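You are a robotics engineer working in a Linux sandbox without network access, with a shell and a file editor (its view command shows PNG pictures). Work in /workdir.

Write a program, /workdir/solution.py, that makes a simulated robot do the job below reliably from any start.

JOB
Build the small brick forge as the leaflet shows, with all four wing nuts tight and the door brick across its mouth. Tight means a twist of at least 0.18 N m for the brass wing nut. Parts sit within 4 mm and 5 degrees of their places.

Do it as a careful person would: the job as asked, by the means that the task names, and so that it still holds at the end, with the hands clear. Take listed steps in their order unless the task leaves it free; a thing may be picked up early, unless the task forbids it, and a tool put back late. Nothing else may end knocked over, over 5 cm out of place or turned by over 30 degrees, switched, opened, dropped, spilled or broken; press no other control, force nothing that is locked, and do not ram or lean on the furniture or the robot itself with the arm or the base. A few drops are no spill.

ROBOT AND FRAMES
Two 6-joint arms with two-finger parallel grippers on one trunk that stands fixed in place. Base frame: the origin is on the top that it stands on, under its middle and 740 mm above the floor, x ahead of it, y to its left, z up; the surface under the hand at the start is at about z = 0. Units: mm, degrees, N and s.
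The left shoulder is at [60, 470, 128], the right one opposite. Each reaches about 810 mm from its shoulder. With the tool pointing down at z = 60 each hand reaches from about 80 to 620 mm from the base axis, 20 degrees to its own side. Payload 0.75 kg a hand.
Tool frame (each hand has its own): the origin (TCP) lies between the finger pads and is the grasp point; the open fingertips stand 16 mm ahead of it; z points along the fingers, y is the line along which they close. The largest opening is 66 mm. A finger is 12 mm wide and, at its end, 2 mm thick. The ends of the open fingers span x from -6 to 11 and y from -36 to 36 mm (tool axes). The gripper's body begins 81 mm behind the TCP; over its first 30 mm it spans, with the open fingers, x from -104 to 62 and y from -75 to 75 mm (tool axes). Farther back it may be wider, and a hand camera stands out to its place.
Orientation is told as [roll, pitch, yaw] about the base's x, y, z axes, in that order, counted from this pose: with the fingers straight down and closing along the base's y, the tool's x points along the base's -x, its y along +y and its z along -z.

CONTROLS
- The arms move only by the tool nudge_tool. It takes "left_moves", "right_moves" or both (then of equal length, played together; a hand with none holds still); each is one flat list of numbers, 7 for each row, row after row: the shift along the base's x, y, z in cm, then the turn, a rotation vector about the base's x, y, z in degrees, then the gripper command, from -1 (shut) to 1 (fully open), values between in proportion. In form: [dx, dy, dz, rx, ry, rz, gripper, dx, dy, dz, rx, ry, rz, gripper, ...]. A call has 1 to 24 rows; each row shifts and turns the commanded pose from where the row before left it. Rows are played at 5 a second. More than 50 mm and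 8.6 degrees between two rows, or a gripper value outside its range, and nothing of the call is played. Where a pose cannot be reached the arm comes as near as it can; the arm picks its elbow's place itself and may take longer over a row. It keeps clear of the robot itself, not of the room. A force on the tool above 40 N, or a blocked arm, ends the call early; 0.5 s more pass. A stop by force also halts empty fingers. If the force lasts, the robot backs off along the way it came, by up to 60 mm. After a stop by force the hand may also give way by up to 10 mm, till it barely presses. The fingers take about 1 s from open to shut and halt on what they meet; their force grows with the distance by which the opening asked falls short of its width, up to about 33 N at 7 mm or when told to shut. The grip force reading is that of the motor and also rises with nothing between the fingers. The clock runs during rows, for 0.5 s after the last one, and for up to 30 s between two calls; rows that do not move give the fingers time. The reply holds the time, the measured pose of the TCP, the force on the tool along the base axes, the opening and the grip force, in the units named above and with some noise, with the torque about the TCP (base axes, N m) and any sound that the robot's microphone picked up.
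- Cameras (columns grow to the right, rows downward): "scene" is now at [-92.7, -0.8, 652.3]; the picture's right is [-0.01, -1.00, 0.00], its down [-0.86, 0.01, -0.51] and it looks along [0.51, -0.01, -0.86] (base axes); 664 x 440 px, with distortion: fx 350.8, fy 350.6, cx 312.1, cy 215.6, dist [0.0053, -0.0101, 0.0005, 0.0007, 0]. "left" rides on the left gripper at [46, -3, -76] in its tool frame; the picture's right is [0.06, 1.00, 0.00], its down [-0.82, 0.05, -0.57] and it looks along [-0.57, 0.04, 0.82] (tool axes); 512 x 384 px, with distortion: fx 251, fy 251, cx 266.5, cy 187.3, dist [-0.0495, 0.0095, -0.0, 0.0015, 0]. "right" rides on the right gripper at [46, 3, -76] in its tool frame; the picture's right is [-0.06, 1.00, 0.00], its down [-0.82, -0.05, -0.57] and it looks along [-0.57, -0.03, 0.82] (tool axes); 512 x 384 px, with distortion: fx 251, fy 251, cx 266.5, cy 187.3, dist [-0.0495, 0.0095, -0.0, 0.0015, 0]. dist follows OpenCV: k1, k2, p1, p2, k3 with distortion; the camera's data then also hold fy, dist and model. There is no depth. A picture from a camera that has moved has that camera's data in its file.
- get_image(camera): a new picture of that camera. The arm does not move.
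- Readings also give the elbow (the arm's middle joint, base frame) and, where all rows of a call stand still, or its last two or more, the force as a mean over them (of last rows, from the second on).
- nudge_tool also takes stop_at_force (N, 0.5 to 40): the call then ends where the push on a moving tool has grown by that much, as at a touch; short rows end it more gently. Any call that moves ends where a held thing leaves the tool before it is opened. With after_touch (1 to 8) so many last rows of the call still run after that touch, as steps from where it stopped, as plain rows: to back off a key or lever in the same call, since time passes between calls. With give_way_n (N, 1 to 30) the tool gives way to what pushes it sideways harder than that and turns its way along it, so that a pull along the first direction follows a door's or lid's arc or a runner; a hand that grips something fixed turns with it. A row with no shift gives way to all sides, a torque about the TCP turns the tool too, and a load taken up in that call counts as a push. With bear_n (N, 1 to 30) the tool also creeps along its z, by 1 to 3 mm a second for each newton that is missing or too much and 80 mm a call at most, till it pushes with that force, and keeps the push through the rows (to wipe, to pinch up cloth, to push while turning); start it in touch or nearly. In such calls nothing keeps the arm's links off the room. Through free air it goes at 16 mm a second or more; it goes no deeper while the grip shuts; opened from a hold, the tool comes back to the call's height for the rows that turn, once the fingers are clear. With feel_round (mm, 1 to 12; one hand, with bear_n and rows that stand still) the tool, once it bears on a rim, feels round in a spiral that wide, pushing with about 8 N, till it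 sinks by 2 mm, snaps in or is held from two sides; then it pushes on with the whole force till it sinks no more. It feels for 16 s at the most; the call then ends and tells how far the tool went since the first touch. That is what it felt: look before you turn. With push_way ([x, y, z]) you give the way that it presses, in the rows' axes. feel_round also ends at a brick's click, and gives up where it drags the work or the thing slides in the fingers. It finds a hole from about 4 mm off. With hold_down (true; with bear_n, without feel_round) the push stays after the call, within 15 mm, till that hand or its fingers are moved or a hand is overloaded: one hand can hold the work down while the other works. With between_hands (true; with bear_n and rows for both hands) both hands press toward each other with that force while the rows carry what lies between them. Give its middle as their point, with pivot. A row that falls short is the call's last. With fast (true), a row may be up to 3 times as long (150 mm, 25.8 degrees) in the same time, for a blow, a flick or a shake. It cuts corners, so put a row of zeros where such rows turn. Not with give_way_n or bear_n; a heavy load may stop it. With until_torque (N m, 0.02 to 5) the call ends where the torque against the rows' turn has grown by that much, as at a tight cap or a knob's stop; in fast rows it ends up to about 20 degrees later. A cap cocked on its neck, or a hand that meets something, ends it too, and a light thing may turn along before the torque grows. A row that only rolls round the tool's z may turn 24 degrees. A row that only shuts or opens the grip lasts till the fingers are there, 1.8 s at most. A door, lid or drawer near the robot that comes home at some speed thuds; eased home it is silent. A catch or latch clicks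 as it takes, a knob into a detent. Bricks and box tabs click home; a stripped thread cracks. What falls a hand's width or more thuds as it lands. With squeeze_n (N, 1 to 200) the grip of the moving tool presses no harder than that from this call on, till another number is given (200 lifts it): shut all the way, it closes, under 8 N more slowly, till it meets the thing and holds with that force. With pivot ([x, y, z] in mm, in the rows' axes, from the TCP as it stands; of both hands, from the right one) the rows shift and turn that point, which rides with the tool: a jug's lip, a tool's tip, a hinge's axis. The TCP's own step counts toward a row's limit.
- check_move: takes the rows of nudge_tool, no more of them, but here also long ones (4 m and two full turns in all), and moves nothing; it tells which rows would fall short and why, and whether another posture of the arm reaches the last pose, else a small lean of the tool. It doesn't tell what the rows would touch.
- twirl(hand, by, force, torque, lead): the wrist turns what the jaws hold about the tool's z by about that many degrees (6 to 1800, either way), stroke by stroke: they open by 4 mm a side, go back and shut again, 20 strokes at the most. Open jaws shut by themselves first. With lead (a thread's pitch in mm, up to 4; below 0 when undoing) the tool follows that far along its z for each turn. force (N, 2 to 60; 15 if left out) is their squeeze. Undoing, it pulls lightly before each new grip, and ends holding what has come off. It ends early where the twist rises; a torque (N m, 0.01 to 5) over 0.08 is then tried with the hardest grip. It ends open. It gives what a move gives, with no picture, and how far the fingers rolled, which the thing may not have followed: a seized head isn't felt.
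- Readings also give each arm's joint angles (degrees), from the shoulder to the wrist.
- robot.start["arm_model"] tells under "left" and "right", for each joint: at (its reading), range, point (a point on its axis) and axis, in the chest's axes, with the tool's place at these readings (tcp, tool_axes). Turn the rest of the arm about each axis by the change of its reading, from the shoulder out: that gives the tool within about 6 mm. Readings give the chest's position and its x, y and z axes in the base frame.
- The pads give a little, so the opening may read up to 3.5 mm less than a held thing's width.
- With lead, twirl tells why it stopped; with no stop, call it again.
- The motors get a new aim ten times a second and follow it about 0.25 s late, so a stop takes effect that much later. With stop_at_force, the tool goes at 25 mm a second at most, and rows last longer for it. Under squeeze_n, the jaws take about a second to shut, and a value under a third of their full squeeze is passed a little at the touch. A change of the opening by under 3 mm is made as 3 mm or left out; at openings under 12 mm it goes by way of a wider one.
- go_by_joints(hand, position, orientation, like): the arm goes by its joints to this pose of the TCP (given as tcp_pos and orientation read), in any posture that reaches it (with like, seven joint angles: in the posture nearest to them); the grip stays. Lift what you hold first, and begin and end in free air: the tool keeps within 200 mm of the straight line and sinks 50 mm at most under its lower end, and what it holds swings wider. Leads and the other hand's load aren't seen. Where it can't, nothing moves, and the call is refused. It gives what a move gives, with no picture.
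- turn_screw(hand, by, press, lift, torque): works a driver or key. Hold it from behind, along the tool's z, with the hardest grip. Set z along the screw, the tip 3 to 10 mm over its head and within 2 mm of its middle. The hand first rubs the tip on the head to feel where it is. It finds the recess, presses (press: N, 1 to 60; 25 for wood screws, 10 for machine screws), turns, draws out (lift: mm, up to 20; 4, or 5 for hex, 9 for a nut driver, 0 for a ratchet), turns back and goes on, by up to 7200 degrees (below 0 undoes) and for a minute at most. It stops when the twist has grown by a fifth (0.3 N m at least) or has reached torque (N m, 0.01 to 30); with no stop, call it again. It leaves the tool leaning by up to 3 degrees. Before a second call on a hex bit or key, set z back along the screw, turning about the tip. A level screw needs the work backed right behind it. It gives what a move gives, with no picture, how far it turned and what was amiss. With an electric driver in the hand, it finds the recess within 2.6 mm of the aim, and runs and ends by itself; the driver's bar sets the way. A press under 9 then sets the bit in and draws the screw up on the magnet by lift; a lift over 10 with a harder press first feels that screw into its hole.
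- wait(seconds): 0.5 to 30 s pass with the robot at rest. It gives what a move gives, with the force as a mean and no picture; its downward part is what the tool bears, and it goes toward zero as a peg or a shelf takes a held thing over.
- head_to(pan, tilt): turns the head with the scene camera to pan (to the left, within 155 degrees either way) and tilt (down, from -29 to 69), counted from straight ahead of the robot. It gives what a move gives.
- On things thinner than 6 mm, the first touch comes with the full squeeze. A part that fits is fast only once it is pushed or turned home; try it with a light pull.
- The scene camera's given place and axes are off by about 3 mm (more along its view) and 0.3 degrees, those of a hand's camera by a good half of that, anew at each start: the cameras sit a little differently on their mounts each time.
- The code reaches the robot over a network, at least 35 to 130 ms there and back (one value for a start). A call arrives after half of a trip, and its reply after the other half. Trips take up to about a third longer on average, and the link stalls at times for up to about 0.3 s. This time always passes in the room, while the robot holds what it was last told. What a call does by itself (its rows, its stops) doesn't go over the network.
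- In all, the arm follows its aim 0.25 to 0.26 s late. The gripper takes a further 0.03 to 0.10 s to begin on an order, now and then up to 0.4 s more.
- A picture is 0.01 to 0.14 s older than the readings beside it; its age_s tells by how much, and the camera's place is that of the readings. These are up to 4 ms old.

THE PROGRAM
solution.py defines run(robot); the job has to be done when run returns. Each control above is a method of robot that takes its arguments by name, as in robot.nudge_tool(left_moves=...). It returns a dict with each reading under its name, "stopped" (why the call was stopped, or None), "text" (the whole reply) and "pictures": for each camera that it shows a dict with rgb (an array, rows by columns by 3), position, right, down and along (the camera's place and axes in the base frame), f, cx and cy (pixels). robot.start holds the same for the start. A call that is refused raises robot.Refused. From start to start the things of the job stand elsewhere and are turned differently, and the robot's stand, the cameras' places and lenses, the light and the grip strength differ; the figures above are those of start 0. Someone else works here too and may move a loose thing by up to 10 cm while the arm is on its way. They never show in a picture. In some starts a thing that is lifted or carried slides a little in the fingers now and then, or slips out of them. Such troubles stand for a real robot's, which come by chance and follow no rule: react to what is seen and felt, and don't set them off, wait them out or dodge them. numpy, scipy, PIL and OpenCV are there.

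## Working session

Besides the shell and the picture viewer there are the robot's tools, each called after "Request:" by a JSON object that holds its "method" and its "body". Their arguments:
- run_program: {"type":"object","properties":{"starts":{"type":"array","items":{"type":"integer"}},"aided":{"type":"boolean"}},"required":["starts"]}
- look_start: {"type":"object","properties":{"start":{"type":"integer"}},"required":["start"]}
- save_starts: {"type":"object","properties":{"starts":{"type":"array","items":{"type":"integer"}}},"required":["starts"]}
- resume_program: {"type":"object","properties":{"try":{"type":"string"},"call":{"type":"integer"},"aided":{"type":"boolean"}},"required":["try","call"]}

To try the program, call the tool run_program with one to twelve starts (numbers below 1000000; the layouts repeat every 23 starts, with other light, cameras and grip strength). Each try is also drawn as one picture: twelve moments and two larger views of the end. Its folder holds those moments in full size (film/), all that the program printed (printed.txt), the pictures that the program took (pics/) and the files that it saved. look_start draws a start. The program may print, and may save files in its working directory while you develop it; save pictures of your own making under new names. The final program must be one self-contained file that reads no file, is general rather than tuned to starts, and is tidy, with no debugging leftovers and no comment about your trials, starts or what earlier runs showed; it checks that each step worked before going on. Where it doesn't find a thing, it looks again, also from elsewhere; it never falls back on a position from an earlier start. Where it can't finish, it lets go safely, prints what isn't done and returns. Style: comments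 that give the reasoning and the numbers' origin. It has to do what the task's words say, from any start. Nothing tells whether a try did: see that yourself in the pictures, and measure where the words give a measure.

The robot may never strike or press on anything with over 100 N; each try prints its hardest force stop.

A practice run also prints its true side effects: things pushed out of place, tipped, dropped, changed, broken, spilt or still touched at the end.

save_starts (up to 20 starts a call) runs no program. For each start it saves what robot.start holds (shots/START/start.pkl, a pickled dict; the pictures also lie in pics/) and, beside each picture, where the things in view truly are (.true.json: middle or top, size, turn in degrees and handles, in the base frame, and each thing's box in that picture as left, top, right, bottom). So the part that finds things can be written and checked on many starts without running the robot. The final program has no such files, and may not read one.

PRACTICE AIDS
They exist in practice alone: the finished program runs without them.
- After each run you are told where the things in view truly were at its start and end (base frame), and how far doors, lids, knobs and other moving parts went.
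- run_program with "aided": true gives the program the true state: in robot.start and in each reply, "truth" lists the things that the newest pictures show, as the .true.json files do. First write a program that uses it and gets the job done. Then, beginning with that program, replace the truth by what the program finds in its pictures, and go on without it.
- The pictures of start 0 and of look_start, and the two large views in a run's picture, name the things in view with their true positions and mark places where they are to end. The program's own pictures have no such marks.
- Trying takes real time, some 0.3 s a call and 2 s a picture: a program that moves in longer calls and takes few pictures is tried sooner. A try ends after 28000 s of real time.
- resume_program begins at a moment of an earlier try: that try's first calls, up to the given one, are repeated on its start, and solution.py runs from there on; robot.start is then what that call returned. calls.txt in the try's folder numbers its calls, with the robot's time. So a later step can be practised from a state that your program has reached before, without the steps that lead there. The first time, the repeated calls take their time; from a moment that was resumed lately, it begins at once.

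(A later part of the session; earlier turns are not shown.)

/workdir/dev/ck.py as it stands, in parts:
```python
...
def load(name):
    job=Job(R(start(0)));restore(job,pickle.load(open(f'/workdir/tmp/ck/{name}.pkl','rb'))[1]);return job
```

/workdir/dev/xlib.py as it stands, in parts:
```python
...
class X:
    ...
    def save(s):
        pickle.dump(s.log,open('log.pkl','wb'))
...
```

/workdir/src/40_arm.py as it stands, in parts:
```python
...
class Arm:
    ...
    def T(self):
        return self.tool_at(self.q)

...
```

```bash
cd /workdir; cat src/75_hands.py
```

```text
# ---------------------------------------------------------------------------
# Taking parts, putting them in place, and screwing the wing nuts on.
# ---------------------------------------------------------------------------

PITCH = 1.25  # of the rods' thread, in mm a turn
# N m at the wrist. The job asks for 0.18 at the nut, and the wrist's own friction takes up to 0.1.
TIGHT = 0.42
# The last joint's angle at the end of a stroke; the fork then stands this far ahead of the wings' line.
STROKE_END, FORK_LEAD = 90.0, 39.0
NEARLY_SEATED = 2.5  # mm over the strap; a picture puts a seated nut up to 1.5 mm high


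def screwed(T, degrees):
    """The pose of a nut that has been pushed round clockwise."""
    degrees = max(0, degrees)
    return raised(T, -PITCH * degrees / 360) @ turn(Z, -degrees)


class Hands(Scout):
    def verify(self, arm, thing, planned):
        """Looks at a part that is about to be taken, which has to be near where the plan had it."""
        self.world.loosen(thing, spread(1, 1) * ON_TABLE ** 2)
        picture = self.look(arm)
        if thing.local is not None and picture.supports.get(thing, 0) < 0.5:
            on_forge = thing.parent is self.world.base
            self.world.lose(thing)
            if not self.world.detect(picture, [thing.kind], planned[:3, 3], 120 + thing.shape.radius, usual=False):
                self.vanished = True
                if on_forge and self.search_forge(thing, planned):
                    raise Trouble(f"the {thing.kind.name} has shifted on the forge")
        if thing.local is not None:
            thing.local = thing.local @ min(thing.kind.same, key=lambda same: gap(planned, thing.T @ same)[1])
        if thing.local is None or max(gap(planned, thing.T)) > 14:
            raise Trouble(f"the {thing.kind.name} is not where it was")

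    def grasp(self, thing, stop):
        """Looks at a part from over it, goes down round it and shuts the fingers."""
        arm, grip, world = stop.arm, stop.grip, self.world
        self.make_way(arm)
        self.attempt, planned = (arm, stop.tool), thing.T
        # The burner topples at a touch, so the first look is from over its top. Small things get a closer one.
        first, *closer = {BURNER: (95, 45), NUT: (HOVER, 22), STRAP: (HOVER, 22), DOOR: (HOVER, 22)}.get(thing.kind, (HOVER,))
        hover = next(T for h in (first, first - 15, HOVER - 15) for T in [raised(stop.tool, h)]
                     if arm.reach(T) is not None or h == HOVER - 15)
        self.travel(arm, hover, stop.opening)
        self.verify(arm, thing, planned)
        for height in closer:
            arm.follow(arm.line(raised(thing.T @ grip.tool, height)), 14)
            self.verify(arm, thing, planned)
        if not self.plan.take_hold(arm, thing.T, grip, self.plan.obstacles(thing)):
            raise Trouble(f"no room for this grip on the {thing.kind.name}")
        tool = thing.T @ grip.tool
        fine = thing.kind in (NUT, STRAP)
        clear = 10 if fine else 30
        arm.follow(arm.line(raised(tool, clear)), 14)
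        arm.settle(raised(tool, clear), (1.5, 1.5, 4, 1.5, 1.5, 1.5), tries=3)
        # Fingertips that go right down to the table would be held by it, so they are lined up just before.
        rest = 4.5 * (move(tool, TIPS)[2] < 6)
        ready = arm.short_of(tool, rest)
        arm.follow(arm.line(raised(ready, 2 - rest / 4)), 10, free=False)
        if arm.miss(ready)[2] < -10:
            raise Trouble(f"the fingers met something over the {thing.kind.name}")
        off = arm.settle(ready, (0.9, 0.9, 0.9 + rest / 6, 1, 1, 1) if fine else (1.5, 1.5, 1.5, 1, 1, 1), 12 * Z, tries=5)
        if rest and off < 3:
            arm.dip(0.5 - arm.miss(tool)[2], 6)
            if arm.bears_down():
                arm.ease()
        if off > 3 or arm.miss(tool)[2] < -5:
            raise Trouble(f"the fingers do not get down round the {thing.kind.name}")
        held = inv(arm.T) @ thing.T
        # The grip is full at 7 mm short. Stopping there lets a nut that turns drop rather than wedge on a finger.
        arm.set_opening(grip.width - 8.5 if is_lying(thing.kind, thing.T) and thing.kind is NUT else 0)
        if not -4.5 < arm.width - grip.width < 2.5:
            width = arm.width
            world.loosen(thing, spread(8, 10) * ON_TABLE ** 2)
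            arm.set_opening(stop.opening)
            raise Trouble(f"the fingers closed to {width:.1f} mm on the {thing.kind.name}")
        # The pads centre the part and square it up; along them it stays where it was.
        shift = twist_between(inv(grip.tool), held) * [1, 0, 1, 0, 1, 0]
        world.set(thing, arm.T @ twisted(inv(grip.tool), shift), IN_HAND, arm)
        arm.load, arm.grip = thing, grip

    def shove(self, thing, push):
        """Pushes a part along the table. Where it ends is left to a new look."""
        arm, planned = push.arm, thing.T
        self.make_way(arm)
        self.attempt = arm, push.tool
        self.travel(arm, raised(push.tool, 40), 0)
        self.look(arm)  # the shut fingers may hide a small part, so only one that is seen to have gone counts
        if thing.local is None or gap(planned, thing.T)[0] > 14:
            raise Trouble(f"the {thing.kind.name} is not where it was")
        tool = pose((thing.T[:3, 3] - planned[:3, 3]) * [1, 1, 0]) @ push.tool
        arm.follow(arm.line(raised(tool, 5)), 10, free=False)
        arm.settle(raised(tool, 3), (2, 2, 1, 2, 2, 2), TIPS, tries=4)
        arm.dip(-arm.miss(tool, TIPS)[2], 6)
        self.world.set_down(thing, push.outcome, 20, 20)
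        thing.sketchy = True
        arm.follow(arm.line(pose(push.stroke) @ tool), 6, free=False)
        arm.follow(arm.line(pose(-8 * unit(push.stroke) + 8 * Z) @ arm.T), 10, free=False)
        self.rise(arm, 40)

    def check_load(self, arm):
        """Looks at what a hand holds, and returns the picture."""
        if arm.is_empty():
            raise Trouble(f"the {arm.load.kind.name} has left the fingers")
        picture = self.look(arm)
        if picture.supports.get(arm.load, 0) < 0.4:
            raise Trouble(f"the {arm.load.kind.name} does not show in the fingers")
        return picture

    def check_forge(self, picture):
        """The forge has to show where it is thought to be."""
        if max(self.world.forge_supports(picture.supports), default=1) < 0.5:
            self.world.base.doubts += 1
            raise Trouble("the forge is not where it was")

    def place(self, goal, stop):
        """Brings the part in a hand to a goal and lets go."""
        arm, world, plan = stop.arm, self.world, self.plan
        thing, kind = arm.load, arm.load.kind
        frame = Node(local=np.eye(4)) if not goal.final else world.known(SOCKET)[0] if kind is BURNER else world.base
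        local = inv(frame.T) @ goal.T

        def tool(height):
            return raised(frame.T @ local, height) @ inv(thing.local)

        self.make_way(arm)
        self.attempt = arm, stop.tool
        if goal.gate:
            self.travel(arm, plan.entry(kind, goal, tool(0)))
            if goal.final:
                self.check_forge(self.check_load(arm))
            elif kind is not NUT:
                self.look(arm)
            stop = plan.set_in(arm, kind, goal._replace(T=frame.T @ local), plan.as_held(arm).grip, plan.obstacles(thing), 0.1)
            if stop is None:
                raise Trouble(f"the {kind.name} sits badly in the fingers")
            if goal.final and kind is NUT:
                self.start_thread(arm, tool, goal.gate)
                return
            if goal.final:
                self.thread_in(arm, tool, goal.gate)
        arm.follow(arm.line(tool(stop.drop + 2)), 9, free=not goal.final)
        if kind in UNGUIDED and goal.final:
            held = thing.local
            self.look(arm)
            if gap(held, thing.local)[1] > 6:
                raise Trouble(f"the {kind.name} has caught on a neighbour and tipped in the fingers")
            arm.settle(tool(stop.drop + 2), (0.9, 0.9, 2, 1.5, 1.5, 1), tries=3)
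        if arm.miss(tool(stop.drop))[2] > -12:
            arm.dip(-arm.miss(tool(stop.drop - 1))[2])
        if arm.miss(tool(stop.drop))[2] < -6:
            # The rim of a hole that is pressed against its rod can catch. Once let go, the part slides home.
            if not goal.final or kind in UNGUIDED or -arm.miss(tool(0))[2] > min(30, goal.gate - 12):
                raise Trouble(f"the {kind.name} does not go down")
            arm.ease()
        arm.set_opening(stop.opening)
        arm.load = None
        world.set_down(thing, frame.T @ local, 2, 2, world.base if goal.final else None)
        if tilt_of(goal.T) > 10:  # it has dropped onto its foot, or lies on its side; a finger may be under it
            if kind is not NUT:
                arm.follow(arm.line(arm.T @ pose(-30 * Z)), 10)
            thing.sketchy = True
        self.rise(arm, 45)

    def thread_in(self, arm, tool, gate):
        """Lines a part up just over its rods or its gap, and lowers it the first few mm."""
        def ready():
            return arm.short_of(tool(gate), 4)
        thing = arm.load
        snug = {SHORT: 0.8, SOCKET: 0.6, DOOR: 1.0}.get(thing.kind, 0.45)
        slack = (snug, snug, 1.5, 0.7, 0.7, snug * (8 if thing.kind is BURNER else 0.8))
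        for _ in range(8):
            arm.follow(arm.line(ready()), 10)
            self.check_load(arm)
            foot = move(thing.local, Z * thing.shape.low[2])
            arm.settle(ready(), slack, foot)
            arm.dip(11 - arm.miss(ready(), foot)[2], 6)
            if arm.miss(tool(gate), foot)[2] > 2.5:
                return
            self.check_load(arm)
            arm.dip(-5, 6)
        raise Trouble(f"the {thing.kind.name} does not go in")

    def start_thread(self, arm, tool, gate):
        """Sets a nut on its rod and turns it, lightly pressed, till it holds against a pull. Then lets go."""
        def turned(angle, height):
            return about(tool(0) @ nut.local, -angle) @ tool(height)

        def reached(angle):
            return arm.reach(turned(angle, gate + 4)) is not None
        nut = arm.load
        # Each new try begins where the last one ended, as far round as the arm can follow.
        ahead, back = (list(itertools.takewhile(reached, way * np.arange(0, 181, 15))) for way in (1, -1))
        first = min(0, max(ahead, default=0) - FIRST_TURN)
        starts = [a for a in dict.fromkeys(ahead + back) if (a - first) % FIRST_TURN == 0 and a + FIRST_TURN in ahead + back]
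        for angle in itertools.islice(itertools.cycle(starts), 6):
            arm.follow(arm.arc(tool(0) @ nut.local, arm.short_of(turned(angle, gate), 3)), 12)
            self.check_load(arm)
            if is_askew(arm):
                raise Trouble("the wing nut has turned askew in the fingers")
            foot, ready = nut.local[:3, 3], arm.short_of(turned(angle, gate), 3)
            arm.settle(ready, (0.5, 0.5, 1.5, 1, 1, 4), foot)
            arm.dip(7 - arm.miss(ready, foot)[2], 6)
            arm.follow([arm.angles_for(turned(angle + a, gate - 3.5)) for a in np.linspace(0, FIRST_TURN, 7)[1:]], 20, free=False)
            low = move(arm.T, foot)[2]
            arm.dip(-7, 6)
            if move(arm.T, foot)[2] - low < 2.5 and arm.width > 25:
                on_rod = raised(tool(0) @ nut.local, gate - 1)
                self.world.set(nut, flat(*on_rod[:3, 3], yaw_of(arm.T @ nut.local)), spread(0.5, (1, 1, 5)), self.world.base)
                nut.built_in, nut.stiff, nut.tight = True, False, False
                arm.load, arm.opening = None, PAST_WINGS
                arm.ease(2)
                self.rise(arm, 25)
                return
        raise Trouble("the wing nut's thread does not take")

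    def screw_down(self, nut):
        """Turns a nut that has taken the thread till it is seated and tight."""
        arm, R = self.plan.fork(nut)
        self.make_way(arm)
        self.attempt = arm, pose((*nut.T[:2, 3], ROD_TOP))
        low = snags = 0
        for _ in range(18):
            over = raised(astride(nut.T[:3, 3], R), 28)
            if norm(arm.miss(over)[:3]) > 25:
                self.travel(arm, arm.tool_at(self.fork_angles(arm, nut, over)), PAST_WINGS)
            else:
                arm.opening = PAST_WINGS
                arm.follow([np.r_[arm.angles_for(over)[:5], arm.q[5]]], 14)
            left = self.height_of(arm, nut)
            if nut.tight and left < 3:
                return
            # A long stroke with shut fingers can drag the forge, so the fork goes on till it feels the seat.
            low = low + 1 if left < 2 else 0
            if nut.stiff or low % 4 == 3:
                self.tighten(arm, nut, R)
            elif self.run_down(arm, nut, R, int(np.clip(left / (PITCH / 2) + 1, 3, 7))):
                snags += 1  # well over the strap, it is more likely a finger that has caught
                nut.stiff = nut.local[2, 3] < STRAP_TOP + NEARLY_SEATED or snags % 2 == 0
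        raise Trouble("the wing nut does not get tight")

    def height_of(self, arm, nut):
        """Looks at a nut on its rod, and returns how far it still is over the strap."""
        world, was = self.world, nut.local
        for mm, degrees in ((1, 10), (3, 50), (3, 50)):
            world.set(nut, world.base.T @ was, spread((0.4, 0.4, mm), (0.5, 0.5, degrees)), world.base)
            picture = self.look(arm)
            self.check_forge(picture)
            if picture.supports.get(nut, 0) > 0.55:
                return nut.local[2, 3] - STRAP_TOP
        if world.in_view(picture, nut) > 0.5 and world.tint(picture, NUT, inv(picture.eye.T) @ nut.T) < 0.15:  # no brass there
            world.lose(nut)
        raise Trouble("the wing nut does not show on its rod")

    def fork_angles(self, arm, nut, T):
        """The angles for a pose of the tool, rolled back as far as it can with the wings along the pads."""
        q = np.r_[arm.angles_for(T)[:5], 0]
        q[5] = (yaw_of(inv(arm.tool_at(q)) @ nut.T) + 160) % 180 - 160
        return q

    def straddle(self, arm, nut, goal, slack):
        """Rolls the hand back over a nut, and lowers the fingers either side of its boss. Returns whether they got there."""
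        low, high = (self.fork_angles(arm, nut, raised(goal, h)) for h in (0, 10))
        high[5] = low[5]
        arm.set_aim(aim_for(high))
        arm.opening = 24  # 5 mm to spare on each side of the boss
        arm.follow([low], 10, free=False)
        return arm.settle(arm.tool_at(low), (slack, slack, 3, 2, 2, 8), TIPS, tries=3) < 1.4

    def swing(self, arm, goal, end, piece, **options):
        """Rolls the hand round a nut, a piece at a time. Returns whether the nut has resisted: by its torque,
        or by pushing the soft arm aside, which would go on to drag the forge."""
        for angle in np.linspace(arm.q[5], end, 1 + math.ceil((end - arm.q[5]) / piece))[1:]:
            if arm.roll(angle, **options) or norm(arm.miss(goal, TIPS)[:2]) > 5:
                return True
        return False

    def run_down(self, arm, nut, R, strokes):
        """Spins a nut down by half turns: the fingers, a little apart, push its wings round like a fork.
        Returns whether it has resisted."""
        for _ in range(strokes):
            goal = astride(nut.T[:3, 3], R)
            if not self.straddle(arm, nut, goal, 2):
                return False
            start, arm.opening = arm.q[5], FORK
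            resisted = self.swing(arm, goal, STROKE_END, 125 if nut.local[2, 3] > STRAP_TOP + NEARLY_SEATED else 60,
                                  pace=36, until_torque=0.15)
            nut.local = screwed(nut.local, arm.q[5] - start - FORK_LEAD)
            arm.opening = PAST_WINGS
            arm.play([aim_for(np.r_[arm.angles_for(raised(goal, 10))[:5], arm.q[5] - 5])], rests=2)
            if resisted:
                return True
        return False

    def tighten(self, arm, nut, R):
        """One slow stroke with the fingers shut on the boss, which ends once the nut takes the full twist."""
        def gripping():  # the boss is 11 to 14 mm thick, and the wings wedge the fingers apart as they bear
            return 9 < arm.width < 23 and norm(arm.miss(goal, TIPS)[:2]) < 6.5
        goal = astride(nut.T[:3, 3], R, 0)
        self.straddle(arm, nut, goal, 1.2)
        for _ in range(3):
            if arm.miss(goal, TIPS)[2] < -1.2:
                arm.dip(-arm.miss(goal, TIPS)[2], 6, free=True)
        start, arm.opening = arm.q[5], 8
        arm.ease(3)
        if arm.miss(goal, TIPS)[2] > -2.5 and gripping():  # a finger that rides up on a wing would lever the forge away
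            nut.stiff, before = self.swing(arm, goal, min(start + 200, STROKE_END + 30), 70, pace=20, until_torque=0.2), 0
            for _ in range(10 if nut.stiff else 0):
                if gripping() and (arm.twist > TIGHT or min(arm.twist, before) > 0.9 * TIGHT):
                    arm.call("wait", seconds=0.5)
                    nut.tight = arm.twist > 0.8 * TIGHT
                if nut.tight or not gripping():
                    break
                before = arm.twist
                arm.roll(arm.aim[5] + 4)
        nut.local = screwed(nut.local, arm.q[5] - start - 10)
        arm.opening = 30
        arm.ease(2)
```

```bash
cd /workdir; cat > dev/shorts.py <<'P'
#!/usr/bin/env python3
"""montage of the hand's look at the upper short brick after it was let go"""
import sys,glob,json,numpy as np
from PIL import Image,ImageDraw
pre=sys.argv[1];rows=[l.split('|') for l in open(sys.argv[2]) if l.strip()]
W,H=426,320
M=Image.new('RGB',(W*3,H*((len(rows)+2)//3)))
for i,(s,b,_) in enumerate(rows):
    bx,by,byaw=map(float,b.split());y=np.radians(byaw+90);ex=np.array([np.cos(y),np.sin(y)]);p=np.array([bx,by])+ex*(21.5+58)
    got=[]
    for f in sorted(glob.glob(f'runs/{pre}_start{s}/pics/*_[lr]*.json'),key=lambda f:int(f.split('/')[-1].split('_')[0])):
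        c=json.load(open(f));R=np.array([c['right'],c['down'],c['along']]).T
        sg=1 if 'left' in f else -1
        Rt=np.array([[.06*sg,1,0],[-.82,.05*sg,-.57],[-.57,.04*sg,.82]]).T
        tcp=np.array(c['position'])-R@Rt.T@np.array([46,-3*sg,-76])
        if np.linalg.norm(tcp[:2]-p)<28 and 105<tcp[2]<152: got.append((f,tcp[2]))
    print(s,[(f.split('/')[-1][:-5],round(z)) for f,z in got])
    k=int(sys.argv[3]) if len(sys.argv)>3 else -1
    im=Image.open(got[k][0][:-4]+'png').resize((W,H),Image.LANCZOS);ImageDraw.Draw(im).text((4,4),s+' '+got[k][0].split('/')[-1],fill='yellow')
    M.paste(im,(i%3*W,i//3*H))
M.save('tmp/a.png')
P
python3 dev/shorts.py 039 tmp/rep39.txt
```

```text
219 [('186_right', 116), ('188_right', 108), ('201_right', 118), ('326_right', 136), ('328_right', 130), ('336_right', 140)]
220 [('171_left', 111), ('185_left', 128), ('317_left', 137), ('319_left', 129), ('330_left', 136)]
221 [('155_left', 115), ('175_left', 117), ('243_left', 134), ('245_left', 130), ('253_left', 141)]
222 [('142_right', 122), ('144_right', 111), ('160_right', 123), ('265_right', 136), ('267_right', 131), ('275_right', 141)]
223 [('156_right', 123), ('158_right', 111), ('170_right', 121), ('326_right', 141), ('328_right', 131), ('336_right', 144)]
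224 [('128_right', 118), ('130_right', 113), ('140_right', 122), ('255_right', 139), ('257_right', 127), ('269_right', 131)]
225 [('174_right', 112), ('176_right', 106), ('187_right', 118), ('354_right', 138), ('356_right', 136), ('368_right', 143)]
226 [('153_right', 123), ('155_right', 113), ('162_right', 126), ('295_right', 144), ('297_right', 134), ('307_right', 145)]
227 [('137_right', 115), ('139_right', 110), ('149_right', 125), ('228_right', 139), ('230_right', 139), ('237_right', 105), ('242_right', 149)]
228 [('124_right', 120), ('126_right', 110), ('139_right', 118), ('231_right', 138), ('233_right', 130), ('241_right', 137)]
229 [('171_right', 118), ('173_right', 109), ('186_right', 121), ('296_right', 138), ('298_right', 128), ('307_right', 138)]
230 [('140_right', 115), ('142_right', 108), ('157_right', 110), ('250_left', 136), ('252_left', 126), ('264_left', 136)]
```

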